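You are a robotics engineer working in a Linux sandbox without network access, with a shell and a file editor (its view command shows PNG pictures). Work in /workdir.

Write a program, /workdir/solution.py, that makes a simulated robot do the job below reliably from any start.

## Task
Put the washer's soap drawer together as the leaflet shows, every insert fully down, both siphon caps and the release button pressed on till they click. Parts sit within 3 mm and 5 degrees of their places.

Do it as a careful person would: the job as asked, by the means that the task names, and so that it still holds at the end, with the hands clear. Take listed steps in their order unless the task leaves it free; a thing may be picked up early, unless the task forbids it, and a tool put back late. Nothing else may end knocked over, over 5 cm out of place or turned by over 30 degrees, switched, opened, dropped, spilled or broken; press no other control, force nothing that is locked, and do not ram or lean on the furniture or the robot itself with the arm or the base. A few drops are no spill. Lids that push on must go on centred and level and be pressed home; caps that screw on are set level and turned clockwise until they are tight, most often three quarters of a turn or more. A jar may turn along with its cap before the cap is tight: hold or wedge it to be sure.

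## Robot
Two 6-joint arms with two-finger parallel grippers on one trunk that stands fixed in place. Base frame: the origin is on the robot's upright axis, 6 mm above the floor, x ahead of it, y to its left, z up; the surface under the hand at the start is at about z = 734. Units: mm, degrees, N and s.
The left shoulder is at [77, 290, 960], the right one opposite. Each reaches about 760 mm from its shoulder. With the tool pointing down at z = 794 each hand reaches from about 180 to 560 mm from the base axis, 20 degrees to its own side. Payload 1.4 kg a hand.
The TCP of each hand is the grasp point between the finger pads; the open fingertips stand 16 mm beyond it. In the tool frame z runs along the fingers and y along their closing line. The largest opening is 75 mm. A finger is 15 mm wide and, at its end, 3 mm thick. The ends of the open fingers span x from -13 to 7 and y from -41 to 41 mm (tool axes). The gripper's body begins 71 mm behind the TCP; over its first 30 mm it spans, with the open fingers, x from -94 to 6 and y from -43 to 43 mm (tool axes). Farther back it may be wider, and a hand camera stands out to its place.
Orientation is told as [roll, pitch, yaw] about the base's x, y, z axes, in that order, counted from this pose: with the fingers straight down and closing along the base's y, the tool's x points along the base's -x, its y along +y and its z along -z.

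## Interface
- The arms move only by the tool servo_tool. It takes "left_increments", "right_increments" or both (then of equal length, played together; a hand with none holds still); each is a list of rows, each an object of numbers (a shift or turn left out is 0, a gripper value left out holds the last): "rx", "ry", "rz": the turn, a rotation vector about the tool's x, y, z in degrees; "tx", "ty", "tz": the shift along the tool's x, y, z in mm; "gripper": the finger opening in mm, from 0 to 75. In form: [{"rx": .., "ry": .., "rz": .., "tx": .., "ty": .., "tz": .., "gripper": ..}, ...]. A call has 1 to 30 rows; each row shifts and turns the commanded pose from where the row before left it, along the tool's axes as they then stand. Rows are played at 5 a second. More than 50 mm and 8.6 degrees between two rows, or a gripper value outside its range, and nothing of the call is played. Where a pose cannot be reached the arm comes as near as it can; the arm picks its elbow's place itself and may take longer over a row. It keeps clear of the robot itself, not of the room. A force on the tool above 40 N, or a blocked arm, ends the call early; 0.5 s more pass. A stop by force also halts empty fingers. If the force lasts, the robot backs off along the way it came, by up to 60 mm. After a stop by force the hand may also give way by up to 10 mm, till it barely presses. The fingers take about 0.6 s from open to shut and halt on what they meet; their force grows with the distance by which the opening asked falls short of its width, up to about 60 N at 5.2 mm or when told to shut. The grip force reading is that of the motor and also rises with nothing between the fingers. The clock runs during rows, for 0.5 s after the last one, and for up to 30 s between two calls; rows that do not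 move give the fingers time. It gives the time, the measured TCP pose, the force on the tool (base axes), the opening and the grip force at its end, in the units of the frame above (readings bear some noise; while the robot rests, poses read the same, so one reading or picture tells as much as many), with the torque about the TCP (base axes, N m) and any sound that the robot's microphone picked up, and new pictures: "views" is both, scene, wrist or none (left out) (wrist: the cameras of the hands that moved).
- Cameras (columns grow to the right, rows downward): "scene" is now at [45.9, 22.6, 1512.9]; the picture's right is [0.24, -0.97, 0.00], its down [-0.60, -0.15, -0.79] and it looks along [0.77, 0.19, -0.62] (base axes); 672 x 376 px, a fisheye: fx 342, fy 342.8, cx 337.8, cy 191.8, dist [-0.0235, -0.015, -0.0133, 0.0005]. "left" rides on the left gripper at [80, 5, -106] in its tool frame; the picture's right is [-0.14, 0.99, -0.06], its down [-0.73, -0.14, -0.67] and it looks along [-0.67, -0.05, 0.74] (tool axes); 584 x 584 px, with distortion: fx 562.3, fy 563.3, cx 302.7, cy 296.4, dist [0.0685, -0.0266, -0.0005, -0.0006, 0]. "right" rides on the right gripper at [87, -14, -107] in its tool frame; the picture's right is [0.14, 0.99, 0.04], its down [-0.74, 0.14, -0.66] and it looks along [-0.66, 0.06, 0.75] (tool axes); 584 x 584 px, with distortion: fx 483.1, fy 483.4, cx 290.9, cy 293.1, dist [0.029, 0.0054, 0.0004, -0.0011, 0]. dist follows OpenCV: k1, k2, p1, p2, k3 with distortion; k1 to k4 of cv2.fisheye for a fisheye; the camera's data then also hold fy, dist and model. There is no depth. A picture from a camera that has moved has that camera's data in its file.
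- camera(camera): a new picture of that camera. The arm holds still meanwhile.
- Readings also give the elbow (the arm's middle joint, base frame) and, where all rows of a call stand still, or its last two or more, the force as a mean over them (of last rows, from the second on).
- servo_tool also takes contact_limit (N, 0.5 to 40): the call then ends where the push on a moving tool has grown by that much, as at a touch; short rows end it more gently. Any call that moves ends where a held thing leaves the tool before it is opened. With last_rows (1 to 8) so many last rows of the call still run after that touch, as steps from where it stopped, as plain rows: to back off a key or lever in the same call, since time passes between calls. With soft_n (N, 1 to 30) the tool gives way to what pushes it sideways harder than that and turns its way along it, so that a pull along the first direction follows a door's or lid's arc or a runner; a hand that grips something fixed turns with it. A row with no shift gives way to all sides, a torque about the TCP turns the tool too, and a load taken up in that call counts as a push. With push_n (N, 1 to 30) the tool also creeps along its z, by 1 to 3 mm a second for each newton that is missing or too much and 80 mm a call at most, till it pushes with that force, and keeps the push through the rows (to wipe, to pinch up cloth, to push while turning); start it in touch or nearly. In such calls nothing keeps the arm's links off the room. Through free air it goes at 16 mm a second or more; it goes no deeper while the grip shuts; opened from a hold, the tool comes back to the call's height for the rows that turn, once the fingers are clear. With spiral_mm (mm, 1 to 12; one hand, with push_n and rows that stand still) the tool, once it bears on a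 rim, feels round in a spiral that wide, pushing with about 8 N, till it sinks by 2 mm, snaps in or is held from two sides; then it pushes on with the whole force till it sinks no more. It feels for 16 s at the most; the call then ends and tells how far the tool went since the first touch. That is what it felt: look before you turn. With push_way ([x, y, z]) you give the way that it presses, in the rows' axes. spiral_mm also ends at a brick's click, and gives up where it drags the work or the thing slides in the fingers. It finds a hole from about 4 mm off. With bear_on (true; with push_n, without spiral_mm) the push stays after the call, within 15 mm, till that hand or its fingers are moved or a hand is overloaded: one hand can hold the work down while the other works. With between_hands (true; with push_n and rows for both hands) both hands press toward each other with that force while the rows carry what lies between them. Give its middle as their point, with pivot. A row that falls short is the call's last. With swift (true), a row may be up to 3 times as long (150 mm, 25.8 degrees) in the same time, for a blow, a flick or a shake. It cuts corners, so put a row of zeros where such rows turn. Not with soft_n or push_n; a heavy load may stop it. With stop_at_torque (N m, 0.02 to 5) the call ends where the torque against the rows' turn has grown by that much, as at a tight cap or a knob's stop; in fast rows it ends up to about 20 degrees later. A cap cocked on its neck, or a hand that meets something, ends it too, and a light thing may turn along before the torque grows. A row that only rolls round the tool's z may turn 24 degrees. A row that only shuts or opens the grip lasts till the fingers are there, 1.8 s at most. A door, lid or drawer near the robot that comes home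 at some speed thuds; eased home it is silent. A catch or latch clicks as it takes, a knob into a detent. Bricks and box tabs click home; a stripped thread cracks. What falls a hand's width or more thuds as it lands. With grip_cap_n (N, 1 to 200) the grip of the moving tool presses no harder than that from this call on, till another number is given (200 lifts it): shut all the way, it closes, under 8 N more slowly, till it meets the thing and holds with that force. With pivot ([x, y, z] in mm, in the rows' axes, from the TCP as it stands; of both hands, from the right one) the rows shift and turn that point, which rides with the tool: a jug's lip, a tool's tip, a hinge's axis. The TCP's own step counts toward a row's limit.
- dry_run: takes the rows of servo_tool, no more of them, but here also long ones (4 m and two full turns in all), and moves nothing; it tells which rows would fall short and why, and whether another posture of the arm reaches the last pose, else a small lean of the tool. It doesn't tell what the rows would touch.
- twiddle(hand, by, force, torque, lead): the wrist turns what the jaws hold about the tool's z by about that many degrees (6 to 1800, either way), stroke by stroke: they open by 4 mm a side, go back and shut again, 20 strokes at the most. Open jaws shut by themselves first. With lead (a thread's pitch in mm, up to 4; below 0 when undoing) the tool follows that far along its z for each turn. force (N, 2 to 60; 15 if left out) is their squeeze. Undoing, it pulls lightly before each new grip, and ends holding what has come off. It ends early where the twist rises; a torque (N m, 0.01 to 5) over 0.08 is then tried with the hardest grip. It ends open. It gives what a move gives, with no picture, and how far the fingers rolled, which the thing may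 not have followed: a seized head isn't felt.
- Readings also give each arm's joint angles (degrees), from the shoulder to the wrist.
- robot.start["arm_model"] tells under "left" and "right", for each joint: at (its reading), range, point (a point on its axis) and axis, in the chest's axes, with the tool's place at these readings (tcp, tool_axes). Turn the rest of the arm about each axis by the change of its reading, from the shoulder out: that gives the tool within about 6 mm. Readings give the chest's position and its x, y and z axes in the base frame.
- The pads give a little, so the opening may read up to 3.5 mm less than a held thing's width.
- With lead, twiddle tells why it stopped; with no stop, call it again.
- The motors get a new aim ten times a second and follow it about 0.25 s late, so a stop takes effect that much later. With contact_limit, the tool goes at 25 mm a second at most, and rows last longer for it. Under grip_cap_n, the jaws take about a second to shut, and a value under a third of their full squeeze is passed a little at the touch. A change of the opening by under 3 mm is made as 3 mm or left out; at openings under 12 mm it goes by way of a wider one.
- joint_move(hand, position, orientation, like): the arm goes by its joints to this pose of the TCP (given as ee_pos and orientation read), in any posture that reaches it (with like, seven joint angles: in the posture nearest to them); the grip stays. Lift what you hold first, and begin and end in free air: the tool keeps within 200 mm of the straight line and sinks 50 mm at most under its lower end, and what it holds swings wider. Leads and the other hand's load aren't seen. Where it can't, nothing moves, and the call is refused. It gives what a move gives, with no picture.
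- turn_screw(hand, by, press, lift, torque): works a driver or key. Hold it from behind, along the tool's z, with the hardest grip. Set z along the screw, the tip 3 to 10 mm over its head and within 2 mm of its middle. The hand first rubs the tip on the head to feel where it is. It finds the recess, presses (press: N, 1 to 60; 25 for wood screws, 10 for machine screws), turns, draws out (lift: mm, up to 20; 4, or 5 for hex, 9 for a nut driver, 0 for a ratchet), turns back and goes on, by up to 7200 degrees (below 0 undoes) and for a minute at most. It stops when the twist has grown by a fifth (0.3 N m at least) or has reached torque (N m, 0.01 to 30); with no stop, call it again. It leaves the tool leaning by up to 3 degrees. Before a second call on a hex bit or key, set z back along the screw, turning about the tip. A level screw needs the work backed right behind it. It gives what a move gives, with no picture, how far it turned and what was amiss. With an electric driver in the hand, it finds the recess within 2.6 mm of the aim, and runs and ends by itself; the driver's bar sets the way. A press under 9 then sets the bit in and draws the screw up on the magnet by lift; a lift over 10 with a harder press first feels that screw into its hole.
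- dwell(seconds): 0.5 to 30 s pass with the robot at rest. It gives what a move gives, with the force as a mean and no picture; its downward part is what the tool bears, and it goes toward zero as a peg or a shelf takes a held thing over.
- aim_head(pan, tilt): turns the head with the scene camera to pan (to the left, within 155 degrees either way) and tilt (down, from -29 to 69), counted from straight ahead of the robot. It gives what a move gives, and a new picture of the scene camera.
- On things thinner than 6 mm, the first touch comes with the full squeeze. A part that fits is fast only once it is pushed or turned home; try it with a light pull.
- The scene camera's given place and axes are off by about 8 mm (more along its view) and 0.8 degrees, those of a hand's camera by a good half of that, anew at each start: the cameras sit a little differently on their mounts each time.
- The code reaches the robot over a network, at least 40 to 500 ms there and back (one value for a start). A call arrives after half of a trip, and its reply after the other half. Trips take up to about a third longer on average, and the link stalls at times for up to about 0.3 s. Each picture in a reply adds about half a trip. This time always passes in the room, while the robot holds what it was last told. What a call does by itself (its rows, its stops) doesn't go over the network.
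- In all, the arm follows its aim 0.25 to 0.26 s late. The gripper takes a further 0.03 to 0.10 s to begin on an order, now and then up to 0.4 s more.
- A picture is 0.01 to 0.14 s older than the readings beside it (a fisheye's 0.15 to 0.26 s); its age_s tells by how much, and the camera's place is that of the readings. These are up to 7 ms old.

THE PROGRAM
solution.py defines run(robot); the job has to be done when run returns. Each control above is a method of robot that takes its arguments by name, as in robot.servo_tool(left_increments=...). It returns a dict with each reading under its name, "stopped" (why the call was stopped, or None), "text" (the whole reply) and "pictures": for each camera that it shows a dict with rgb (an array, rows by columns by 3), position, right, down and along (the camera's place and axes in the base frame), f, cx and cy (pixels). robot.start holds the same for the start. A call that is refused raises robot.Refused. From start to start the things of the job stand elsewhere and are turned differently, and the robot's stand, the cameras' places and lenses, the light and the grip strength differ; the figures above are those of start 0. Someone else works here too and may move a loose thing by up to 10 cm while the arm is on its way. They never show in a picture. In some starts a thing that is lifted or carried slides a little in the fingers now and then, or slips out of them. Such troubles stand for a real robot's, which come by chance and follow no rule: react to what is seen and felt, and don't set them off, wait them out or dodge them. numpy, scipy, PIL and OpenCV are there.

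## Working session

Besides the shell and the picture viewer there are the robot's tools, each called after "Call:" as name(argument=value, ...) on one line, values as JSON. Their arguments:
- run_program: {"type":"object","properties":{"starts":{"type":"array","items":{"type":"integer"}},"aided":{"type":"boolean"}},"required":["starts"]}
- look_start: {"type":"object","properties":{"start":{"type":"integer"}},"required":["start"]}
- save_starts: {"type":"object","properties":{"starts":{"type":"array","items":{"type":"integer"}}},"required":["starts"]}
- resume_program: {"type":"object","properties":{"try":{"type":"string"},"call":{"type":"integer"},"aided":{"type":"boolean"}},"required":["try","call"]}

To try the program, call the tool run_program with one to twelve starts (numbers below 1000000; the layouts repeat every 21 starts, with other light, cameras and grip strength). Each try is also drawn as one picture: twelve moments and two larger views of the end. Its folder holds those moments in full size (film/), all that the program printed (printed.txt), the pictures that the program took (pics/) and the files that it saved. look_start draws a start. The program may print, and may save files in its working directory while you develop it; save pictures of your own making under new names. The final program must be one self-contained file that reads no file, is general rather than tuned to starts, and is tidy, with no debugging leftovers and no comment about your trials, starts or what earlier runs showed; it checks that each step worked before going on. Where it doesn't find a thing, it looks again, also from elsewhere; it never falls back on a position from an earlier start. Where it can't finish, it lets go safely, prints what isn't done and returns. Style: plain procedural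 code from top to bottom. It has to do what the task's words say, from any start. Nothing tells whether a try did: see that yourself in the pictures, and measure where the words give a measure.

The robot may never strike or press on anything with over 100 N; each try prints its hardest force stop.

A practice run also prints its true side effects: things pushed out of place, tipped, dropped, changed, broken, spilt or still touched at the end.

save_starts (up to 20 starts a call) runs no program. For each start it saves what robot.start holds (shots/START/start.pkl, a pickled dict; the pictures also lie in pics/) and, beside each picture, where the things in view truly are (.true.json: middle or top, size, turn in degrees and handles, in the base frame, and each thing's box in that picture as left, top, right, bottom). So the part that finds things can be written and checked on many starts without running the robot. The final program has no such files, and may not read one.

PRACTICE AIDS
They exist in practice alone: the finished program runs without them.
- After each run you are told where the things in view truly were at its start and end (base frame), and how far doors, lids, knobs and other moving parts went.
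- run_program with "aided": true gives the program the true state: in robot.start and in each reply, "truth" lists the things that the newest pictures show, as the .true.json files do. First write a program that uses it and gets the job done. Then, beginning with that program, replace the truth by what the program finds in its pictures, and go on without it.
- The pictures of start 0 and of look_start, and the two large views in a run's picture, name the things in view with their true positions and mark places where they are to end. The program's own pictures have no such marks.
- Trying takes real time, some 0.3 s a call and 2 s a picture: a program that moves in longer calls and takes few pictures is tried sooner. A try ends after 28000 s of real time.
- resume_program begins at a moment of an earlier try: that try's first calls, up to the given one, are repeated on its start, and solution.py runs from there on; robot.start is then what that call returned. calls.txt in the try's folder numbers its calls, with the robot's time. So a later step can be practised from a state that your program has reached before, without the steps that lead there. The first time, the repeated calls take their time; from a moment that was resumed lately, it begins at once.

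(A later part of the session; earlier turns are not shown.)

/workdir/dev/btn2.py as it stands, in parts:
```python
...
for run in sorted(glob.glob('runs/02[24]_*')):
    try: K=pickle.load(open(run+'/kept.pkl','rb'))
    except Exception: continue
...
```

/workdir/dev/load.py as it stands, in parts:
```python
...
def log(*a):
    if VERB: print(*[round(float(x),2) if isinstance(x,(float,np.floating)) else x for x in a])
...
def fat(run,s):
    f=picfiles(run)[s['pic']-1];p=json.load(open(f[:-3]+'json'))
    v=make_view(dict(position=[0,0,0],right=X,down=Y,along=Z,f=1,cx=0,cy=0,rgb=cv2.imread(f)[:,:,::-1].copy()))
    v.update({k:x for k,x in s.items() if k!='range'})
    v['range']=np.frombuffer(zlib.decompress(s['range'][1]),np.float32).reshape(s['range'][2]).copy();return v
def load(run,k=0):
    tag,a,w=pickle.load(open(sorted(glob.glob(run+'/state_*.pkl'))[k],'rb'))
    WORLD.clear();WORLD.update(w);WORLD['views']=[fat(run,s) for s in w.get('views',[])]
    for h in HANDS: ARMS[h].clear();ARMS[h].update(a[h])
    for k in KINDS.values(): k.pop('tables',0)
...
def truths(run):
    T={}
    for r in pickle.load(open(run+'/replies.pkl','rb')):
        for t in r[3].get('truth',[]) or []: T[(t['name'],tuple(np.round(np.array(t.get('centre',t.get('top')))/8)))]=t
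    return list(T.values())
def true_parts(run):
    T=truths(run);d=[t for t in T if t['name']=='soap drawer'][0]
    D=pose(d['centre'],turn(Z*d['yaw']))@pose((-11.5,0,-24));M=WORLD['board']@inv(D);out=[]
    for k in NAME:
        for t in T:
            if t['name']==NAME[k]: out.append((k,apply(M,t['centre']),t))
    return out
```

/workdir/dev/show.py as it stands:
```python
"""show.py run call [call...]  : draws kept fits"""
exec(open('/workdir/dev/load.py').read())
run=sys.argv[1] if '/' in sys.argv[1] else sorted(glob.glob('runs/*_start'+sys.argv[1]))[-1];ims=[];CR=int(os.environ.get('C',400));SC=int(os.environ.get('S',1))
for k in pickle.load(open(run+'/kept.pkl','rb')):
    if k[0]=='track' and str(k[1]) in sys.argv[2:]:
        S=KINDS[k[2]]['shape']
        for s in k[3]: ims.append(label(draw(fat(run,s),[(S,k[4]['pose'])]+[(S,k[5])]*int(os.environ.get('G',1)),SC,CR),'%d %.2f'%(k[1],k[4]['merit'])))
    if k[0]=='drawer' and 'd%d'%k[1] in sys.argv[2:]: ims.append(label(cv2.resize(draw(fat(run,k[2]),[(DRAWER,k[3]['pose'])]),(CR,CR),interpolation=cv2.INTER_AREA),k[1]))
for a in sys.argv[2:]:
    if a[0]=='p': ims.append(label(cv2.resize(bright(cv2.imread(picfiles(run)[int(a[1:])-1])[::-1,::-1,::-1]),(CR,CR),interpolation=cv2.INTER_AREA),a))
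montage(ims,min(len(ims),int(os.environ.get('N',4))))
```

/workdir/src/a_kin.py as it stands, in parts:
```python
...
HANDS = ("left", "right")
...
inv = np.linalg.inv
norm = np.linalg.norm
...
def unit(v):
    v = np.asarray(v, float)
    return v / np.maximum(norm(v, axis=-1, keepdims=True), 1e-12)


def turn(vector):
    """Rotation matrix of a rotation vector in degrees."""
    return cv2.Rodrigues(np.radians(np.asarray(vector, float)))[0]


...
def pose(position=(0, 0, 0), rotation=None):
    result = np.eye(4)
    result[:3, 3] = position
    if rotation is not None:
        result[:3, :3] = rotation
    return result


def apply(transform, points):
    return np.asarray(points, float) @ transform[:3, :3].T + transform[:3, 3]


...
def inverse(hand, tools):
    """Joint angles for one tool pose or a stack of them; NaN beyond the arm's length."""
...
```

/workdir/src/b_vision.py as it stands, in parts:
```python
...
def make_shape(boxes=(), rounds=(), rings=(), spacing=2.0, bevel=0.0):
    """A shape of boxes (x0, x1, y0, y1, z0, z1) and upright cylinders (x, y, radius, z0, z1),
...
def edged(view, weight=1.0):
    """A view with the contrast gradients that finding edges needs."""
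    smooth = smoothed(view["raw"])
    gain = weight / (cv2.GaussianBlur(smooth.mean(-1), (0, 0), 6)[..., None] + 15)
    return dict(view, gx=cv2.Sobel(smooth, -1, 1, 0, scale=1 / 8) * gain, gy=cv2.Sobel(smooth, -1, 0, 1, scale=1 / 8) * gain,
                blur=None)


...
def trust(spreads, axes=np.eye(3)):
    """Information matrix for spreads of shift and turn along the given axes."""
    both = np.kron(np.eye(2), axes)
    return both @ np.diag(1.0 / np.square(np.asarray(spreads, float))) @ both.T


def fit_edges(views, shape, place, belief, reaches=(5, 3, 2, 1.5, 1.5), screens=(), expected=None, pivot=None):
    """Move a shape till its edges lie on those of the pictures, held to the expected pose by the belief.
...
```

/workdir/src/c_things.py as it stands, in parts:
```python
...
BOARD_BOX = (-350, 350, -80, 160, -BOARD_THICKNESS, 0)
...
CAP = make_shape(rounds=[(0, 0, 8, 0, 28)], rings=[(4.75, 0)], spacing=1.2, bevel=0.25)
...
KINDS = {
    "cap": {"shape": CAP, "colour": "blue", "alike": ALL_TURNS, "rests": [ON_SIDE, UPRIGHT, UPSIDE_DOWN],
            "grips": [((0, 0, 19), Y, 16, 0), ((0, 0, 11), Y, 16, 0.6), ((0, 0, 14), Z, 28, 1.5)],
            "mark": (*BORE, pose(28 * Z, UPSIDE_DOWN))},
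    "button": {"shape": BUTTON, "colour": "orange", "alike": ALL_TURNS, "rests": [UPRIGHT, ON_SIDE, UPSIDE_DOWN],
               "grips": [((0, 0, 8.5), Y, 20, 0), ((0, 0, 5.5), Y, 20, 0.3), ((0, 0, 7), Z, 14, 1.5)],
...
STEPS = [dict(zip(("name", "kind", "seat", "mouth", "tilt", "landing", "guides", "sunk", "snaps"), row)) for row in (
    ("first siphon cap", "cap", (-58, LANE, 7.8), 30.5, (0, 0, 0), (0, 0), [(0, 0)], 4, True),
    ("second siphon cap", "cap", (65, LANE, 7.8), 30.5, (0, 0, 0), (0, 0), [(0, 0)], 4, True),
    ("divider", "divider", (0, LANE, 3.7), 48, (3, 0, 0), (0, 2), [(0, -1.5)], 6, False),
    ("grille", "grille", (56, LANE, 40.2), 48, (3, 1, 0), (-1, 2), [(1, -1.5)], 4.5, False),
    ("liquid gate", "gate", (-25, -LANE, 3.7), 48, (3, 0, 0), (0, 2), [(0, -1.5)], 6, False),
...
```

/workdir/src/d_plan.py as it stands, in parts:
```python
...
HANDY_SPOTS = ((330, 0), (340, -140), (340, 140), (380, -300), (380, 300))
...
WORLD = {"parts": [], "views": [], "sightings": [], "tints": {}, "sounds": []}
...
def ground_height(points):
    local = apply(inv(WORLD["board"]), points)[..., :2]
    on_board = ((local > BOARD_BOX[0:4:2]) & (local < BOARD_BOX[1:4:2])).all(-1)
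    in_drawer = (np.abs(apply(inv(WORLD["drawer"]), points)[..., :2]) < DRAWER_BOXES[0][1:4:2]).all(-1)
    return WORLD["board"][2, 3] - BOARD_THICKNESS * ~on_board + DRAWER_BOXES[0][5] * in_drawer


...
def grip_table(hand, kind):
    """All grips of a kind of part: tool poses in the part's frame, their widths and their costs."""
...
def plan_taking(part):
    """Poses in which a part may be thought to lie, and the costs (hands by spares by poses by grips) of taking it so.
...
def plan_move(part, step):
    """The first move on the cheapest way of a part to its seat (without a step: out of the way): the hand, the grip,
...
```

View /tmp/m.png

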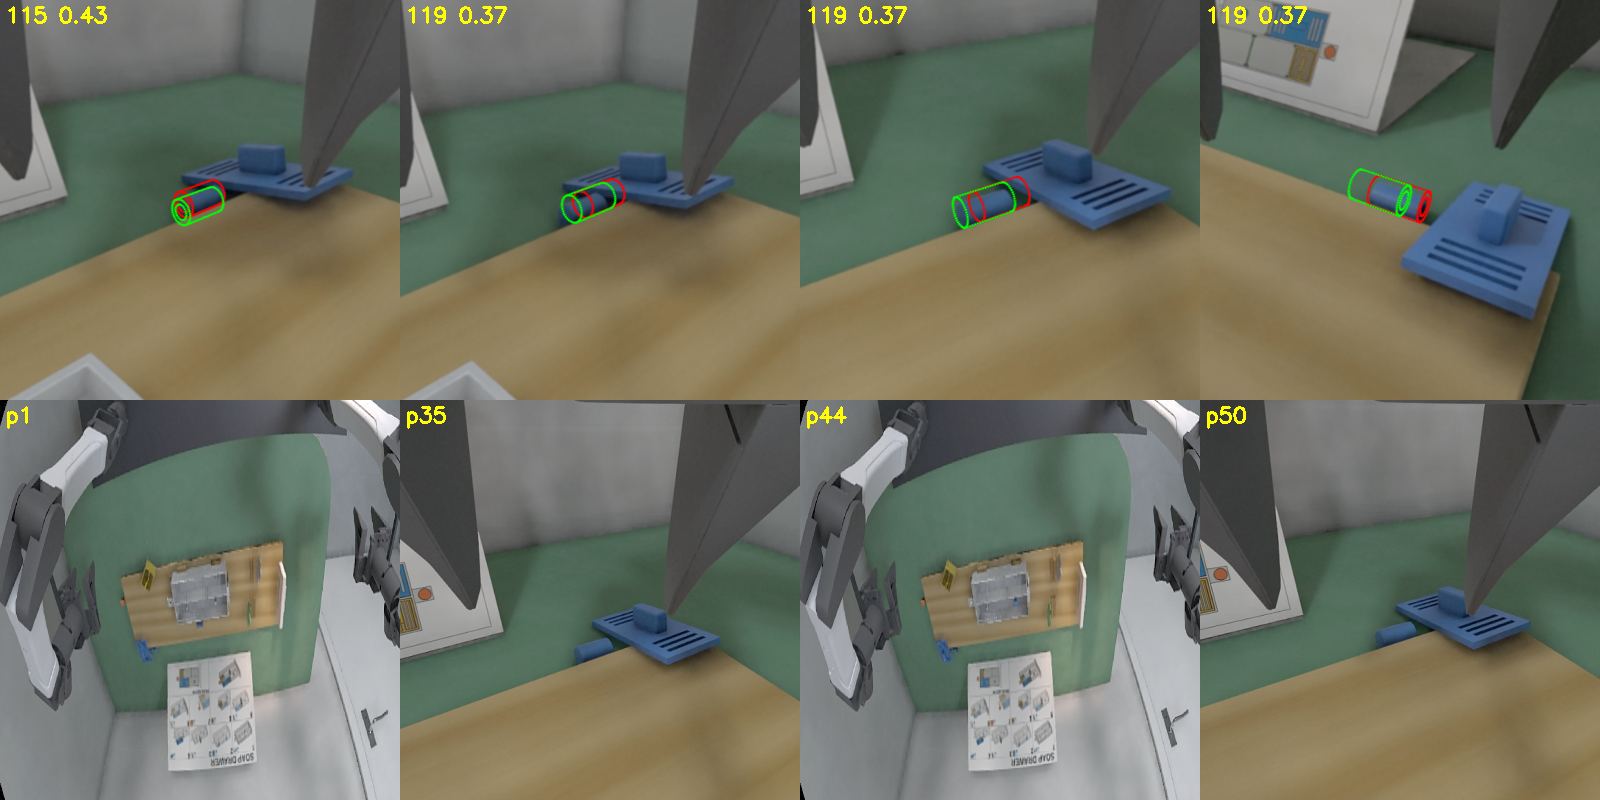

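```bash
cd /workdir && ls runs/031_start2031/state* | xargs -n1 basename | tr '\n' ' '; grep -n "screens_for" src/*.py | cut -c1-60; cat > /tmp/t.py <<'E'
exec(open('/workdir/dev/load.py').read())
run='runs/031_start2031';load(run,-1)
for k,c,t in true_parts(run):
    if k in('cap','grille'): print(k,c,apply(inv(WORLD['board']),c))
P={p['kind']:p for p in WORLD['parts'] if not p.get('done')}
for k in('cap','grille'):
    p=P[k];print(k,apply(p['pose'],KINDS[k]['shape']['middle']),p['pose'][:3,2])
    s,c=plan_taking(p);print(' taking',c.min(),np.isfinite(c.min((1,2))).sum())
    G=grip_table('left',k)[0];L=c.min(1)
    for i in np.argsort(L.ravel())[:6]:
        h,a,g=np.unravel_index(i,L.shape);T=s[a]@G[g];print('   ',h,g,round(L[h,a,g],1),T[:3,2],inverse(HANDS[h],T))
t=time.time();plan_move(P['grille'],STEPS[3]);print(time.time()-t)
HANDY_SPOTS+=((520,-330),(520,330));t=time.time();m=plan_move(P['grille'],None);print(time.time()-t,m and m['target'][:3,3])
P['grille']['pose']=None;s,c=plan_taking(P['cap']);print(c.min((0,2,3)))
E
python /tmp/t.py
```

```text
state_0031.pkl state_0051.pkl state_0075.pkl state_0113.pkl state_0119.pkl state_0144.pkl state_0187.pkl state_0195.pkl state_0203.pkl state_0211.pkl state_0219.pkl src/d_plan.py:85:def screens_for(part):
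src/d_plan.py:92:    return screens_for(part) + [(LEAFLET, W
src/g_find.py:125:    screens = screens_for(part)
src/g_find.py:182:            if facing * 9 * view["focal"][
src/g_find.py:196:        sharpness = [in_sight(view, near, 
src/g_find.py:280:                               elevation, 
src/g_find.py:304:        views = views[-3:] + [best_look(ro
src/h_handle.py:91:    if in_sight(view, apply(part["pose"],
cap [ 617.1 -120.1  759.2] [ 21.5 102.    8. ]
cap [ 695.6 -359.7  747.2] [263.5 173.   -4. ]
cap [ 616.1 -120.1  777.2] [ 21.5 101.   26. ]
cap [ 616.1 -120.1  806.2] [ 21.5 101.   55. ]
cap [326.2   4.  775.2] [-111.5 -185.    24. ]
cap [327.2   2.1 754.2] [-109.5 -184.     3. ]
cap [334.3   1.3 771.2] [-108.5 -177.    20. ]
cap [337.2   3.4 806.2] [-110.5 -174.    55. ]
cap [324.1   7.  753.2] [-114.5 -187.     2. ]
cap [326.    9.  776.2] [-116.5 -185.    25. ]
cap [327.9  11.1 810.2] [-118.5 -183.    59. ]
cap [541.7 -42.3 829.2] [-58.5  29.   78. ]
cap [543.7 -41.3 805.2] [-59.5  31.   54. ]
cap [541.7 -42.3 795.2] [-58.5  29.   44. ]
cap [541.7 -42.3 792.2] [-58.5  29.   41. ]
cap [542.7 -42.3 773.2] [-58.5  30.   22. ]
grille [ 695.2 -413.8  761.2] [317.5 171.   10. ]
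cap [ 703.6 -404.3  752.3] [-0.6 -0.  -0.8]
 taking inf 0
    0 0 inf [0.6 0.  0.8] [-54.8   nan   nan   nan  29.7 -51. ]
    0 1 inf [0.7 0.  0.8] [-55.3   nan   nan   nan  33.7 -49.6]
    0 2 inf [0.7 0.  0.7] [-55.8   nan   nan   nan  37.7 -47.8]
    0 3 inf [0.8 0.  0.6] [-56.2   nan   nan   nan  41.5 -45.4]
    0 4 inf [0.8 0.  0.6] [-56.5   nan   nan   nan  45.2 -42.4]
    0 5 inf [0.9 0.  0.5] [-56.8   nan   nan   nan  48.6 -38.6]
grille [ 694.4 -416.1  762.4] [0.2 0.  1. ]
 taking 13.379305651021966 4
    1 349 13.4 [ 0.7  0.  -0.7] [-12.4  70.5  52.2  15.   10.   11.1]
    1 421 13.4 [ 0.7  0.  -0.7] [-12.4  70.5  52.2  15.   10.   11.1]
    1 350 16.0 [ 0.6  0.  -0.8] [-12.   77.   36.2  29.3   8.8  11.6]
    1 422 16.0 [ 0.6  0.  -0.8] [-12.   77.   36.2  29.3   8.8  11.6]
    1 424 inf [ 0.5  0.  -0.9] [-11.3   nan   nan   nan   6.3  12.3]
    1 425 inf [ 0.4  0.  -0.9] [-11.    nan   nan   nan   5.1  12.5]
  plan cost inf
1.3504064083099365
  plan cost inf
1.4659955501556396 None
[2.4 2.8 3.7 5.5]
```

```bash
cd /workdir && sed -n '/checkpoint first/,/^13[0-9]\//p' runs/031_start2020/log.txt | grep -v "end \|registered" | cut -c1-150 | head -60; grep -B12 -A1 "missed" runs/031_start2036/log.txt | grep -v "end \|registered"| cut -c1-150;  grep -B8 -A12 "left the tool" runs/031_start2023/log.txt | grep -v "end \|registered"| cut -c1-150
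```

```text
29/13 checkpoint first siphon cap
31/14 inspect cap 0.62 [-0.  -0.3  0.  -0.  -0.   0.8]
31/14   plan cost 12.8
31/14 PLAN first siphon cap cap left False False 42.0 [-38, 35] [668.9 187.5 765.6] [381.6 302.9 745.4]
33/15 take cap 0.68 97 [-0.3 -0.6  0.3  0.1 -0.  -0.4]
47/15   sloping 24.7 [-0.2 -1.9  7.2 -1.1 -1.  -0.5] [-5.7 -0.3  2.2]
50/15   sloping 18.6 [ 0.3 -2.8  5.4 -1.5 -1.3 -0.7] [-4.9  0.2  4.3]
51/15 gripped 0.0 [-0.4 -3.3  3.6 -1.5 -1.2 -0.6]
53/15 TROUBLE the fingers missed the cap
53/15 checkpoint first siphon cap
55/16    spot cap [695.  195.  745.1] [0] 0.6 0.6
55/16 inspect cap 0.6 [ 25.7 -18.6 -11.9  -0.   -0.  -15.3]
57/17 inspect cap 0.62 [ 0.3 -0.  -0.1  0.  -0.  -0.2]
59/18 inspect cap 0.6 [-0.   0.  -0.   0.  -0.  -0.3]
59/18   plan cost 23.2
59/18 PLAN first siphon cap cap left False False 54.0 [-40, -5] [699.1 175.9 753.7] [330.  -14.  753.1]
61/19 take cap 0.41 107 [ 8.1 -5.7  3.8 -0.  -0.   4.1]
74/19 gripped 0.0 [ 1.2  5.6  3.6 -0.1 -0.   0.5]
76/19 TROUBLE the fingers missed the cap
76/19 checkpoint first siphon cap
78/20    spot cap [675.   65.  745.1] [0] 0.6 0.6
78/20 inspect cap 0.6 [122.2  25.1   0.1  -0.1  -0.  106.6]
78/20   plan cost 15.02
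78/20 PLAN first siphon cap cap left False False 42.0 [-36, 40] [702.4  60.3 753.7] [381.6 302.9 745.4]
80/21 take cap 0.56 98 [ 5.5 -2.8  3.2 -0.   0.  -1.1]
92/21 TROUBLE the fingers missed the cap
92/21 checkpoint first siphon cap
94/22 inspect cap 0.65 [ 0.4 -0.5  0.3 -0.  -0.  -0.2]
94/22   plan cost 15.43
94/22 PLAN first siphon cap cap left False False 42.0 [-36, 40] [702.8  59.7 754. ] [381.6 302.9 745.4]
96/23 take cap 0.54 98 [ 5.6 -3.1  3.   0.   0.  -0.7]
110/23 TROUBLE the fingers missed the cap
110/23 checkpoint first siphon cap
112/24 inspect cap 0.52 [-1.3 -4.9  0.6 -0.  -0.  -0.5]
112/24   plan cost 17.43
112/24 PLAN first siphon cap cap left False False 42.0 [-34, 40] [701.4  54.7 754.6] [381.6 302.9 745.4]
114/25 take cap 0.59 90 [ 4.5  2.6  2.1  0.  -0.  -0.8]
129/25   sloping 25.1 [-1.4  3.8  8.8 -0.4  0.5  0.1] [-5.9  1.4  3.3]
131/25   sloping 18.6 [-2.   4.   7.1 -0.4  0.6  0.1] [-2.9  1.7  3.2]
143/26 checkpoint first siphon cap
145/27 inspect cap 0.74 [ 1.   2.  -0.2 -0.  -0.1 -0.6]
145/27   plan cost 4.16
145/27 PLAN first siphon cap cap left True False 42.0 [-25, -25] [379.  302.8 745. ] [521.1  14.8 764.9]
147/28 take cap 0.64 98 [-0.4  0.1  0.  -0.1 -0.  -6.5]
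155/28 gripped 14.8 [-0.2 -0.3  1.7 -0.4 -0.5  0.1]
157/28 lift [ 0.4 -0.3 -2.5]
162/30   drawer left 0.58 932 [ 1.4 -0.5 -0.6 -0.   0.2 -0.1]
162/30   drawer right 0.7 1696 [-0.9  1.5  0.5  0.3  0.1  0.1]
162/30 in hand 2 0.72 89 [-0.8 -0.   2.1  0.   1.4 -0. ]
164/30 lined up [ 0.3 -0.7  0.  -0.2 -1.  -0. ] [ 0.1  1.2  5.5 -0.5 -0.2  0. ]
166/32   drawer left 0.61 814 [ 0.5 -1.1  0.4 -0.2 -0.1 -0.1]
166/32   drawer right 0.69 1634 [-0.   0.1 -0.  -0.  -0.  -0. ]
166/32 in hand 2 0.63 85 [-0.9 -0.   1.8  0.   1.  -0. ]
170/32 lined up [-0.   0.3  0.   0.3 -0.8 -0.1] [ 1.1  1.7  5.8 -0.2 -0.7  0.1]
171/32   land 1.1 [ 0.1 -0.2  0.6 -0.7 -0.4  0. ] [-1.9  0.   0.8]
172/32   land 1.1 [-1.3 -1.  -1.5 -0.9 -0.1  0. ] [0.3 0.3 2.8]
173/32   land 1.1 [-1.4 -1.  -4.6 -1.   0.   0.1] [ 1.4 -0.3  1.5]
174/32   push 0.0 [-0.6  0.1  9.  -0.  -0.2  0. ] [ 2.8 -1.2 -0.6] 14.8
175/32   push 0.0 [-1.   0.2  0.1  0.1  0.   0.1] [-2.8  1.   5.1] 14.8
176/32   push 4.0 [-1.  -0.4 -0.3 -0.   0.   0. ] [-3.4  0.5  5.9] 14.8
29/13 checkpoint first siphon cap
31/14 inspect cap 0.65 [ 0.8  1.2  0.1  0.   0.  -1.3]
31/14   plan cost 21.63
31/14 PLAN first siphon cap cap left False False 42.0 [-43, 35] [709.   91.1 754.3] [340.  136.7 746.3]
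33/15 take cap 0.6 98 [ 1.8 -1.7  0.9  0.1  0.   0.8]
45/15 TROUBLE the fingers missed the cap
45/15 checkpoint first siphon cap
392/89   plan cost 7.26
392/89 PLAN front panel panel left False False 40.0 [0, 0] [450.7 179.  744.5] [346.1 136.5 732.8]
394/90 take panel 0.8 368 [-0.  -0.6  0.1 -0.   0.2 -0. ]
400/90 gripped 13.3 [-0.4  0.3  0.2 -0.6 -0.   0.2]
402/90 lift [ 0.2  0.  -4.4]
404/90 !! stopped in row 6 (left hand): the held thing left the tool; the commanded pose is now the measured one []
404/90 TROUBLE the left arm was stopped: stopped in row 6 (left hand): the held thing left the tool; the commanded pose is now the measured one
404/90 TROUBLE the panel is not where it should be
404/90 checkpoint front panel
409/91 overview [ 0.   1.2  1.2 -0.2]
411/92    spot panel [470.  185.  744.8] [1 0] 0.68 0.68
413/93 inspect panel 0.63 [ 3.2  0.1 -0.5 -0.2  0.3 -0.4]
415/94 inspect panel 0.65 [ 0.1  0.1 -0.  -0.2  0.3 -0. ]
```

```bash
cd /workdir && sed -n '/checkpoint first/,/^14[0-9]\//p' runs/031_start2020/log.txt | grep "descend\|registered\|gripped\|lift" | cut -c1-150 | head -40; sed -n '/checkpoint first/,/lift/p' runs/031_start2036/log.txt | grep -v " end "| cut -c1-150; cat dev/rel.py; sed -n '/^def jog/,/^def [a-z_]*(/p;/^def within_reach/,/^$/p' src/e_arm.py; C=380 python dev/show.py runs/031_start2020 31 33 55 61 78 80 96 114
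```

```text
31/14   registered 0.76 259 [ 1.   0.5 -0.3 -0.   0.1 -0. ]
33/15   registered 0.66 235 [ 0.1  0.5  2.5  0.1 -0.2  0.1]
37/15   descend [1.8 0.1 4.6] 3.4
51/15 gripped 0.0 [-0.4 -3.3  3.6 -1.5 -1.2 -0.6]
55/16   registered 0.77 252 [ 0.2 -1.4 -1.5  0.1  0.2 -0.2]
57/17   registered 0.77 403 [-2.5  0.6  3.2 -0.1 -0.2 -0.1]
59/18   registered 0.79 196 [ 2.1  0.2 -1.4 -0.1  0.1 -0. ]
61/19   registered 0.19 96 [-1.1  0.4  0.1  0.1  0.  -0.1]
65/19   descend [-1.7  3.2  3.5] 0
74/19 gripped 0.0 [ 1.2  5.6  3.6 -0.1 -0.   0.5]
78/20   registered 0.8 181 [-0.8 -0.5  0.6  0.  -0.1 -0.1]
80/21   registered 0.25 52 [-0.1 -0.5  1.2  0.  -0.  -0. ]
83/21   descend [-1.9  0.2  6.8] 0
86/21   descend [ 2.4 -1.4  7.8] 0
90/21   descend [2.4 1.  8.5] 0
94/22   registered 0.7 404 [ 1.2 -0.  -1.1  0.2  0.   0.3]
96/23   registered 0.21 49 [ 0.4 -0.1  1.   0.  -0.  -0. ]
99/23   descend [-4.3 -0.5  6.4] 0
104/23   descend [ 6.3 -3.3  9. ] 0
108/23   descend [0.6 2.6 9.3] 0
112/24   registered 0.52 295 [-1.5  0.9  2.   0.4  0.6 -0.1]
114/25   registered 0.19 53 [ 0.1 -0.   0.3 -0.2  0.   0.1]
117/25   descend [-1.3 -1.1  6.7] 0.72
120/25   descend [ 1.3 -0.8  6.8] 0.72
123/25   descend [-1.4  0.3  6.1] 0.72
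132/25 gripped 14.4 [-1.8  3.   7.7 -0.6  0.5 -0.1]
134/25 lift [ 0.6 -0.6 -2.1]
137/26   registered 0.4 103 [ 0.   1.5 -0.1  0.2 -0.1 -0.4]
29/13 checkpoint first siphon cap
31/14   registered 0.8 85 [ 0.3  0.9  0.1 -0.   0.  -0. ]
31/14 inspect cap 0.65 [ 0.8  1.2  0.1  0.   0.  -1.3]
31/14   plan cost 21.63
31/14 PLAN first siphon cap cap left False False 42.0 [-43, 35] [709.   91.1 754.3] [340.  136.7 746.3]
33/15   registered 0.67 20 [ 1.2  0.1  1.3 -0.1  0.   0.1]
33/15 take cap 0.6 98 [ 1.8 -1.7  0.9  0.1  0.   0.8]
36/15   descend [ 3.5 -2.3 26.5] 1.22
40/15   descend [-0.3 -0.1 25.4] 1.22
43/15   descend [-1.6 -0.9 25. ] 1.22
45/15 TROUBLE the fingers missed the cap
45/15 checkpoint first siphon cap
47/16   registered 0.76 93 [ 1.5  1.4  2.4 -0.2 -0.   0.1]
47/16 inspect cap 0.64 [ 3.1 -0.3  1.  -0.  -0.   0.9]
47/16   plan cost 21.54
47/16 PLAN first siphon cap cap left False False 42.0 [-42, 35] [701.1  84.1 755.3] [340.  138.3 746.1]
49/17   registered 0.46 94 [ 0.9  0.9  2.1 -0.3  0.2 -0.1]
49/17 take cap 0.53 98 [-3.4 -2.5  1.3  0.   0.   0.8]
52/17   descend [1.8 1.1 6.2] 1.61
64/17   sloping 24.8 [-5.3 -0.3  8.  -1.   2.1 -0.1] [-7.2  2.6  4.8]
66/17   sloping 19.1 [-5.2 -0.3  8.  -1.1  2.2 -0.2] [-2.9  0.9  2.5]
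67/17 gripped 13.3 [-3.2 -0.2  9.1 -1.1  1.4 -0.1]
69/17 lift [ 1.8 -0.5 -2.4]
78/18 checkpoint first siphon cap
80/19   registered 0.67 695 [-0.2  1.  -0.4 -0.1  0.1  0.2]
80/19 inspect cap 0.76 [ 0.4 -2.7 -0.1 -0.  -0.   4.7]
80/19   plan cost 1.88
80/19 PLAN first siphon cap cap right True False 42.0 [-25, -25] [339.6 139.3 745.9] [519.4 -27.9 765.8]
83/20   registered 0.66 200 [ 1.5  0.5  0.7  0.   0.  -0.1]
83/20 take cap 0.63 98 [-0.  -0.1 -0.   0.   0.  -5.8]
85/20   descend [-2.5 -1.8 -1.1] 0
88/20 gripped 14.7 [-0.5  0.2  0.3 -0.1 -0.4 -0.1]
90/20 lift [ 0.4 -0.2 -1.9]
"""rel.py start name from to : true place of a thing in the drawer's frame"""
exec(open('/workdir/dev/load.py').read())
run=sys.argv[1] if '/' in sys.argv[1] else sorted(glob.glob('runs/*_start'+sys.argv[1]))[-1]
R=pickle.load(open(run+'/replies.pkl','rb'));D=None
for i,r in enumerate(R,1):
    for t in r[3].get('truth',[]) or []:
        if t['name']=='soap drawer': D=pose(t['centre'],turn(Z*t['yaw']))@pose((-11.5,0,-24));d=t
    for t in r[3].get('truth',[]) or []:
        if sys.argv[2] in t['name'] and int(sys.argv[3])<=i<=int(sys.argv[4]): print(i,apply(inv(D),t['centre']),round(t['yaw']-d['yaw'],1),t.get('tilt'),t['centre'],d['centre'],d['yaw'])
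def within_reach(hand, goal):
    """A tool pose, leaning outwards a little where the arm would be too nearly stretched."""
    across = unit(np.cross(Z, goal[:3, 3] - (60, 300 * SIDE[hand], 0)))
    for lean in range(10):
        tool = nudged(goal, np.r_[0, 0, 0, -lean * across], apply(goal, PINCH))
        q = joints_for(hand, tool)
        if q is not None and q[2] > 32:
            return tool
    return goal

def jog(robot, hand, way):
    """The smallest move of the shoulder, down (1) or up (-1). Tells whether the tool was free to go."""
    before, height = ARMS[hand]["q"], tool_now(hand)[2, 3]
    for extra in (0.85, 1.25, 1.8, 2.5):
        play(robot, hand, [before + lead_for(hand, way * SHOULDER) + way * extra * SHOULDER] * 2)
        if way > 0 and ARMS[hand]["force"][2] > 3:
            break
        if way * (ARMS[hand]["q"] - before)[1] > 0.25:
            return way * (height - tool_now(hand)[2, 3]) > 1.2
    return False


def follow(robot, hand, path, stride=35.0, gap=None, learn=True):
```

View /tmp/m.png

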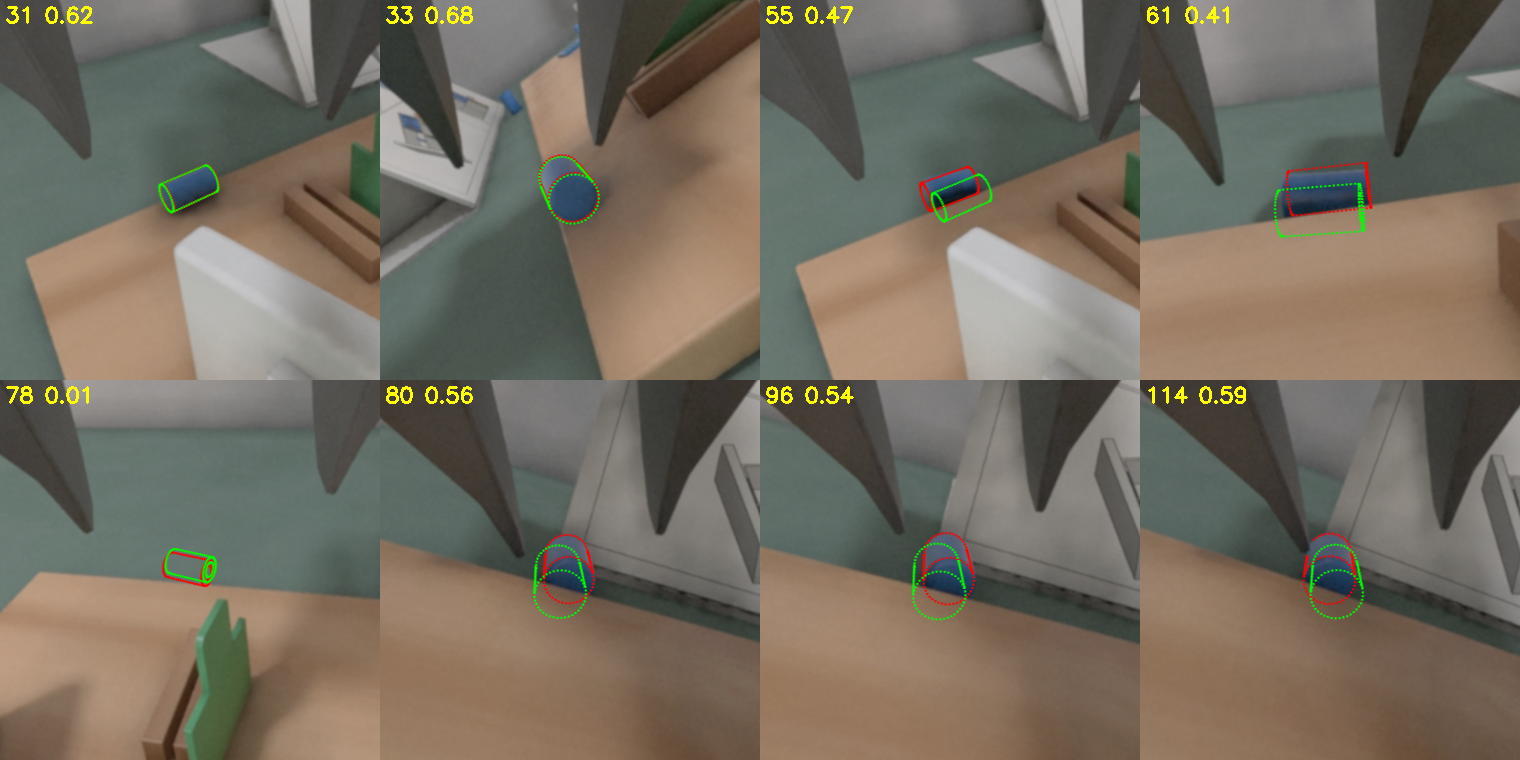

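```bash
cd /workdir && cat > dev/tk.py <<'E'
exec(open('/workdir/dev/load.py').read())
VERB=0;rows=[]
BOARD=make_shape([(*BOARD_BOX[:5],-1)],spacing=300)
_sf=screens_for
for run in sys.argv[1:]:
    load(run,0);L=open(run+'/log.txt').read().split('\n');R=pickle.load(open(run+'/replies.pkl','rb'))
    takes={int(l.split('/')[0]):L[i-1].split() for i,l in enumerate(L) if ' take cap' in l}
    d=[t for t in truths(run) if t['name']=='soap drawer'][0];M=WORLD['board']@inv(pose(d['centre'],turn(Z*d['yaw']))@pose((-11.5,0,-24)))
    for k in pickle.load(open(run+'/kept.pkl','rb')):
        if k[0]=='track' and k[1] in takes and k[2]=='cap':
            v=fat(run,k[3][0]);fit=k[4];mid=apply(fit['pose'],CAP['middle'])
            if fit['merit']<0.4: continue
            cs=[apply(M,t['centre']) for t in R[k[1]-1][3].get('truth',[]) if 'siphon' in t['name']]
            if not cs: continue
            c=min(cs,key=lambda c:norm(c-mid));s=unit(mid-v['pose'][:3,3])
            f=fit_edges([edged(v)],CAP,fit['pose'],trust([8,8,8,.2,.2,5]),(3,2,1.5,1.5),[(BOARD,WORLD['board'])])
            m2=apply(f['pose'],CAP['middle']);sc,cnt=float(takes[k[1]][2]),int(takes[k[1]][3]);e=apply(k[5],CAP['middle'])
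            zt=ground_height(m2)+(8 if abs(fit['pose'][2,2])<.5 else 14)
            rows.append(np.r_[sc>0.5 and cnt>100,np.degrees(np.arcsin(-s[2])),abs(fit['pose'][2,2])>.5,(m2[2]-zt)/-s[2],m2-c,mid-c,e-c])
            if not rows[-1][0]: print(run[5:],k[1],sc,cnt,'elev %.0f'%rows[-1][1],'free',m2-c,'dz %.1f'%(m2[2]-zt),'used',mid-c,'insp',e-c,v['q'][1:5].round())
A=np.array(rows)
for up in (0,1):
    r=A[(A[:,0]>0)&(A[:,2]==up)];print(up,len(r),'mean',r[:,3:].mean(0),'sd',r[:,3:].std(0))
E
python dev/tk.py runs/031_* runs/030_* runs/028_*
```

```text
031_start1024 33 0.69 70 elev 17 free [-0.9  1.2  1. ] dz 1.0 used [0.5 0.3 0.4] insp [0.7 0.2 0.6] [56. 76.  1.  0.]
031_start1024 56 0.0 0 elev 43 free [-4.6  1.3 -2. ] dz -2.0 used [-4.5 -0.9 -0.2] insp [-4.1 -1.1 -0.2] [ 23. 124.  35.  22.]
031_start1024 93 0.85 57 elev 33 free [-0.3  0.6  2.7] dz 1.7 used [1.8 1.  1.4] insp [1.9 0.  1.3] [63. 57. 30. -0.]
031_start2016 117 0.85 99 elev 20 free [ 4.1  1.7 -0.6] dz -0.6 used [2.8 0.  0.5] insp [1.8 0.7 0.4] [ 39. 108.  -5.  27.]
031_start2017 60 0.0 0 elev 44 free [-0.8 -2.2  1.2] dz 1.2 used [-0.4 -3.   0.4] insp [ 0.1 -1.9  0.3] [52. 70. 36. -2.]
031_start2017 103 0.73 53 elev 31 free [-2.8 -0.5  1.7] dz 1.7 used [-1.5 -0.6  0.9] insp [-1.4  0.5  1. ] [61. 62. 21. -1.]
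031_start2017 128 0.37 17 elev 14 free [-1.2 -5.8  2.7] dz 2.7 used [-1.2 -6.1  2.6] insp [ 0.5 -2.1  0.3] [ 40. 114. -26.  -7.]
031_start2018 131 0.49 183 elev 21 free [-1.  -2.1  2.4] dz 1.4 used [-0.3 -0.6  1.7] insp [-1.7 -1.4  1.1] [ 42. 108. -14.   6.]
031_start2020 61 0.19 96 elev 20 free [11.2 -6.5  3.7] dz 3.7 used [ 9.4 -6.   4.4] insp [ 1.3 -0.3  0.6] [75. 36. 34.  4.]
031_start2020 80 0.25 52 elev 17 free [-1.2 -1.8  5.3] dz 5.3 used [ 4.3 -2.8  3.8] insp [-1.2  0.   0.6] [76. 38. 24. -8.]
031_start2020 96 0.21 49 elev 19 free [-2.1 -2.4  6.1] dz 6.1 used [ 4.8 -3.6  3.9] insp [-0.8 -0.5  0.9] [76. 37. 25. -9.]
031_start2020 114 0.19 53 elev 17 free [-1.5 -2.1  4.6] dz 4.6 used [ 2.4 -2.9  3.5] insp [-2.1 -5.4  1.4] [ 76.  40.  22. -13.]
031_start2020 147 0.61 35 elev 38 free [ 2.1  2.4 -1.5] dz -1.5 used [ 2.2  0.5 -0.1] insp [ 2.5  0.5 -0.2] [ 27. 116.  48.  25.]
031_start2020 190 0.84 45 elev 32 free [-2.4 -1.9  1.8] dz 1.8 used [-0.6 -1.9  0.9] insp [-1.1 -2.5  0.7] [62. 56. 30. -8.]
031_start2020 214 0.06 1 elev 88 free [1.8 2.4 0.2] dz 1.2 used [ 1.7  2.3 -1.6] insp [-1.4  1.6 -1.6] [57. 80. 76. 21.]
031_start2020 237 0.39 102 elev 19 free [-0.6  2.5 -0.4] dz -0.4 used [-0.6  2.2 -0.3] insp [ 0.7  2.  -0.3] [ 40. 106. -15.  12.]
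031_start2021 61 0.83 51 elev 23 free [-2.4  0.1  0.8] dz 0.8 used [-3.3 -1.2 -0.1] insp [-1.8 -1.5 -0.3] [ 31. 120.  39. -40.]
031_start2021 122 0.79 69 elev 21 free [0.7 5.1 0.7] dz 0.7 used [0.7 4.7 0.9] insp [ 2.   2.5 -0.1] [68. 55. 34. 48.]
031_start2023 33 0.82 51 elev 37 free [ 2.5  0.7 -1.3] dz -1.3 used [0.9 0.7 0.3] insp [0.3 1.3 0.1] [62. 56. 36.  1.]
031_start2023 55 0.48 48 elev 19 free [-0.3 -0.   0.6] dz 0.6 used [ 0.6  1.6 -0.2] insp [-2.5  3.3 -0.2] [ 41. 108. -16.   5.]
031_start2023 138 0.83 43 elev 62 free [-1.7  1.  -2.6] dz -2.6 used [-0.5 -0.2  0.2] insp [-0.8 -0.5  0.2] [ 25. 120.  34.   3.]
031_start2024 33 0.46 132 elev 45 free [5.9 3.1 1.2] dz 0.2 used [5.9 3.1 1.2] insp [1.1 1.5 0.8] [71. 48. 23. 12.]
031_start2024 86 0.45 25 elev 64 free [-0.3 -0.7 -2.4] dz -2.4 used [-1.  -1.6 -0.2] insp [-1.9 -0.6 -0.2] [55. 69. 57.  1.]
031_start2024 123 0.7 49 elev 62 free [-0.2 -2.2 -0.6] dz -1.6 used [ 0.6 -1.4  1.3] insp [ 1.8 -1.4  1.3] [58. 60. 56.  6.]
031_start2033 171 0.53 58 elev 43 free [1.9 0.8 1.5] dz 1.5 used [2.3 2.  0.3] insp [0.3 2.  0.1] [47. 82. 31.  1.]
031_start2036 33 0.67 20 elev 24 free [ 1.8 -0.3  1.8] dz 1.8 used [ 2.7 -0.8  1.2] insp [0.9 0.9 0.2] [69. 49. 17.  3.]
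031_start2036 49 0.46 94 elev 15 free [ 0.8 -3.6  1.9] dz 1.9 used [ 0.7 -1.8  2.6] insp [4.1 0.6 1.2] [ 75.  44.  21. -41.]
031_start2036 122 0.81 68 elev 36 free [ 1.  -5.4 -0.7] dz -0.7 used [ 0.1 -4.9  0.2] insp [ 0.2 -1.  -0.2] [61. 55. 46. -8.]
031_start2036 167 0.4 63 elev 60 free [ 0.  -0.6 -1.6] dz -1.6 used [ 0.9 -1.4 -0. ] insp [-0.7 -0.8  0.1] [40. 92. 50.  1.]
030_start1009 61 0.5 37 elev 42 free [ 0.9 -3.4 -0.4] dz -0.4 used [ 0.6 -2.8  0.2] insp [2.9 0.  0. ] [53. 69. 37.  2.]
030_start1009 113 0.79 58 elev 29 free [1.9 1.  0.6] dz -0.4 used [0.1 1.1 1.6] insp [-0.1  1.5  1.5] [59. 65. 20. -1.]
030_start1014 162 0.45 91 elev 62 free [-1.  -0.1  0.9] dz -0.1 used [-1.  -0.   0.9] insp [ 0.4 -0.1  1.1] [ 27. 122.  34.  -2.]
030_start1014 208 0.43 97 elev 61 free [ 0.4 -0.5 -3.4] dz -3.4 used [ 1.1 -2.  -0.6] insp [-5.4 -1.5 -0.3] [ 24. 121.  32.   1.]
030_start1017 33 0.76 58 elev 48 free [-1.1 -0.8  1.1] dz 1.1 used [-0.8 -0.5  0.5] insp [-0.5 -1.5  0.4] [59. 59. 45.  5.]
030_start1018 33 0.79 75 elev 12 free [-3.7 -1.5  1.6] dz 1.6 used [-3.1 -3.5  1. ] insp [-0.9 -1.1 -0.2] [ 57.  68.  30. -44.]
030_start1018 97 0.79 46 elev 83 free [ 0.8 -1.5  0.6] dz 0.6 used [ 0.8 -1.5  0.1] insp [ 1.8 -2.3  0.1] [ 58.  69.  68. -22.]
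030_start1019 130 0.78 34 elev 59 free [-2.8 -2.1  0. ] dz 0.0 used [-2.7 -2.3 -0.3] insp [-1.5 -2.4 -0.2] [65. 53. 51.  2.]
030_start1020 55 0.5 141 elev 22 free [-0.7 -0.   0.3] dz 0.3 used [-0.8  0.5  0.1] insp [0.3 0.7 0.2] [45. 97.  2. 27.]
030_start1020 116 0.79 44 elev 21 free [ 0.5 -3.9  0.5] dz 0.5 used [-0.7 -3.7  1.1] insp [-1.5 -3.7  0.7] [ 38. 110. -10.  -5.]
030_start1020 136 0.86 65 elev 59 free [-0.6 -2.5 -1.6] dz -1.6 used [-1.4 -2.6 -0.2] insp [-1.5 -0.7 -0.2] [ 32. 103.  41.  -0.]
030_start1021 68 0.47 133 elev 38 free [ 3.6  2.8 -2.3] dz -2.3 used [2.4 0.6 0. ] insp [ 1.8  0.3 -0. ] [51. 75. 26.  2.]
030_start1021 101 0.76 75 elev 51 free [-0.6 -5.  -2.4] dz -2.4 used [-1.7 -3.8  0. ] insp [-1.  -1.6 -0.1] [60. 56. 52. -5.]
030_start1022 33 0.59 82 elev 43 free [ 0.2 -2.2 -0.1] dz -0.1 used [ 0.2 -2.2  0. ] insp [ 1.  -0.5  0.1] [61. 54. 44.  2.]
030_start1024 33 0.69 70 elev 18 free [-3.5  1.3  0.9] dz 0.9 used [-2.4  0.6  0.4] insp [-2.3  0.2  0.6] [56. 75.  2.  0.]
030_start1024 52 0.0 0 elev 43 free [-8.3  1.1 -1.6] dz -1.6 used [-7.9 -0.9  0. ] insp [-7.2 -1.  -0. ] [ 24. 122.  38.  21.]
030_start1024 90 0.85 57 elev 33 free [-3.2  1.   3.3] dz 2.3 used [-0.1  1.4  1.5] insp [-0.8 -0.3  1.2] [64. 57. 30. -1.]
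030_start1026 34 0.13 54 elev 17 free [ 2.9 -2.1  3.8] dz 3.8 used [ 4.3 -4.4  3. ] insp [ 0.5 -2.5  1. ] [77. 34. 16. -9.]
030_start1026 104 0.84 54 elev 52 free [ 0.4 -3.6 -1.4] dz 10.6 used [-0.7 -2.7  0.5] insp [ 0.9 -2.2  0.6] [58. 58. 56.  2.]
030_start1026 125 0.49 205 elev 15 free [-0.4 -2.5  2.9] dz 2.9 used [-1.  -1.3  3.3] insp [-2.2  2.9  0.5] [ 40. 113. -24.   8.]
030_start1026 147 0.39 58 elev 59 free [-0.6  1.  -1.3] dz -1.3 used [-0.5  0.   0.3] insp [0.6 0.3 0.3] [45. 83. 51.  1.]
030_start1029 55 0.44 176 elev 27 free [-1.1 -0.5 -1.9] dz -1.9 used [-1.   1.3 -1.1] insp [ 0.7 -1.3 -0.1] [ 27. 129.  -3. -29.]
028_start260 33 0.5 133 elev 46 free [ 4.8 -1.7 -0.9] dz -0.9 used [ 4.7 -2.4 -0.1] insp [-1.7 -4.4 -0.6] [70. 50. 22. 12.]
028_start260 92 0.62 48 elev 65 free [ 3.6  1.2 -2.5] dz -2.5 used [ 2.9  0.5 -0.5] insp [ 3.   1.6 -0.4] [53. 72. 56.  2.]
028_start260 145 0.79 36 elev 54 free [-5.8 -1.1 -2.5] dz -3.5 used [-4.5  0.5  0.8] insp [-4.3 -0.5  0.9] [56. 64. 53. -5.]
028_start260 191 0.0 0 elev 62 free [ 4.7  0.3 -0.8] dz -0.8 used [ 4.8  0.  -0.3] insp [ 3.1  2.  -0.1] [45. 86. 45.  2.]
028_start269 176 0.6 49 elev 44 free [0.2 1.  1.4] dz 1.4 used [0.5 1.5 0.8] insp [-2.6  0.3  0.5] [45. 84. 30.  1.]
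028_start272 33 0.49 6 elev 35 free [ 1.9 -1.7  0.1] dz 0.1 used [ 1.3 -1.2  0.8] insp [0.2 1.2 0.2] [75. 43. 19. 13.]
028_start272 55 0.55 19 elev 19 free [1.1 1.1 0.7] dz 0.7 used [1.5 0.1 0.3] insp [ 2.   1.9 -0.4] [ 77.  40.  18. -32.]
028_start272 86 0.49 160 elev 46 free [2.7 1.1 1.6] dz 1.6 used [3.3 2.  0.4] insp [ 0.1  0.3 -0.1] [54. 67. 41.  0.]
028_start272 123 0.83 53 elev 39 free [ 3.  -2.9 -2. ] dz -2.0 used [ 0.4 -1.2  1. ] insp [ 0.7 -0.   0.9] [ 58.  61.  40. -12.]
028_start272 174 0.46 34 elev 64 free [ 1.2  1.7 -2.4] dz -2.4 used [ 2.3  0.8 -0. ] insp [1.3 0.4 0. ] [ 23. 121.  37.   1.]
028_start277 33 0.48 183 elev 20 free [-2.6 -4.2  5.3] dz 5.3 used [-3.1 -8.9  4. ] insp [ 1.3 -1.8  0.5] [ 74.  39.  48. -47.]
028_start277 100 0.84 46 elev 22 free [ 4.2 -1.5 -0.7] dz -0.7 used [-0.4 -2.   0.7] insp [-0.9 -2.2  0.4] [50. 86. -4. -6.]
028_start293 33 0.69 78 elev 19 free [ 2.2 -1.8 -0. ] dz -0.0 used [ 2.2 -0.8  0.3] insp [ 1.2 -0.7  0.1] [ 79.  35.  29. -43.]
028_start293 63 0.68 96 elev 44 free [3.5 0.  0.3] dz 0.3 used [3.6 0.2 0.1] insp [ 0.8 -1.  -0.3] [55. 66. 41.  2.]
028_start293 100 0.82 63 elev 41 free [ 3.1 -5.  -2.2] dz -2.2 used [ 0.8 -3.1  0.8] insp [ 0.9 -0.7  0.5] [62. 54. 46. -8.]
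028_start293 152 0.41 30 elev 62 free [ 0.6  2.1 -3.4] dz -3.4 used [ 2.   0.6 -0. ] insp [ 0.6 -0.6 -0. ] [ 23. 122.  36.   1.]
0 49 mean [ 0.4  0.1  0.6  0.4  0.  -0.1  0.7  0.2 -0.1  0.6] sd [2.5 1.6 2.1 1.  1.5 1.1 0.6 1.2 1.  0.5]
1 39 mean [-1.7  0.7 -0.  -1.3 -0.1 -0.4  0.   0.  -0.2  0. ] sd [1.4 1.4 1.4 1.1 1.1 1.  0.3 1.3 1.1 0.2]
```

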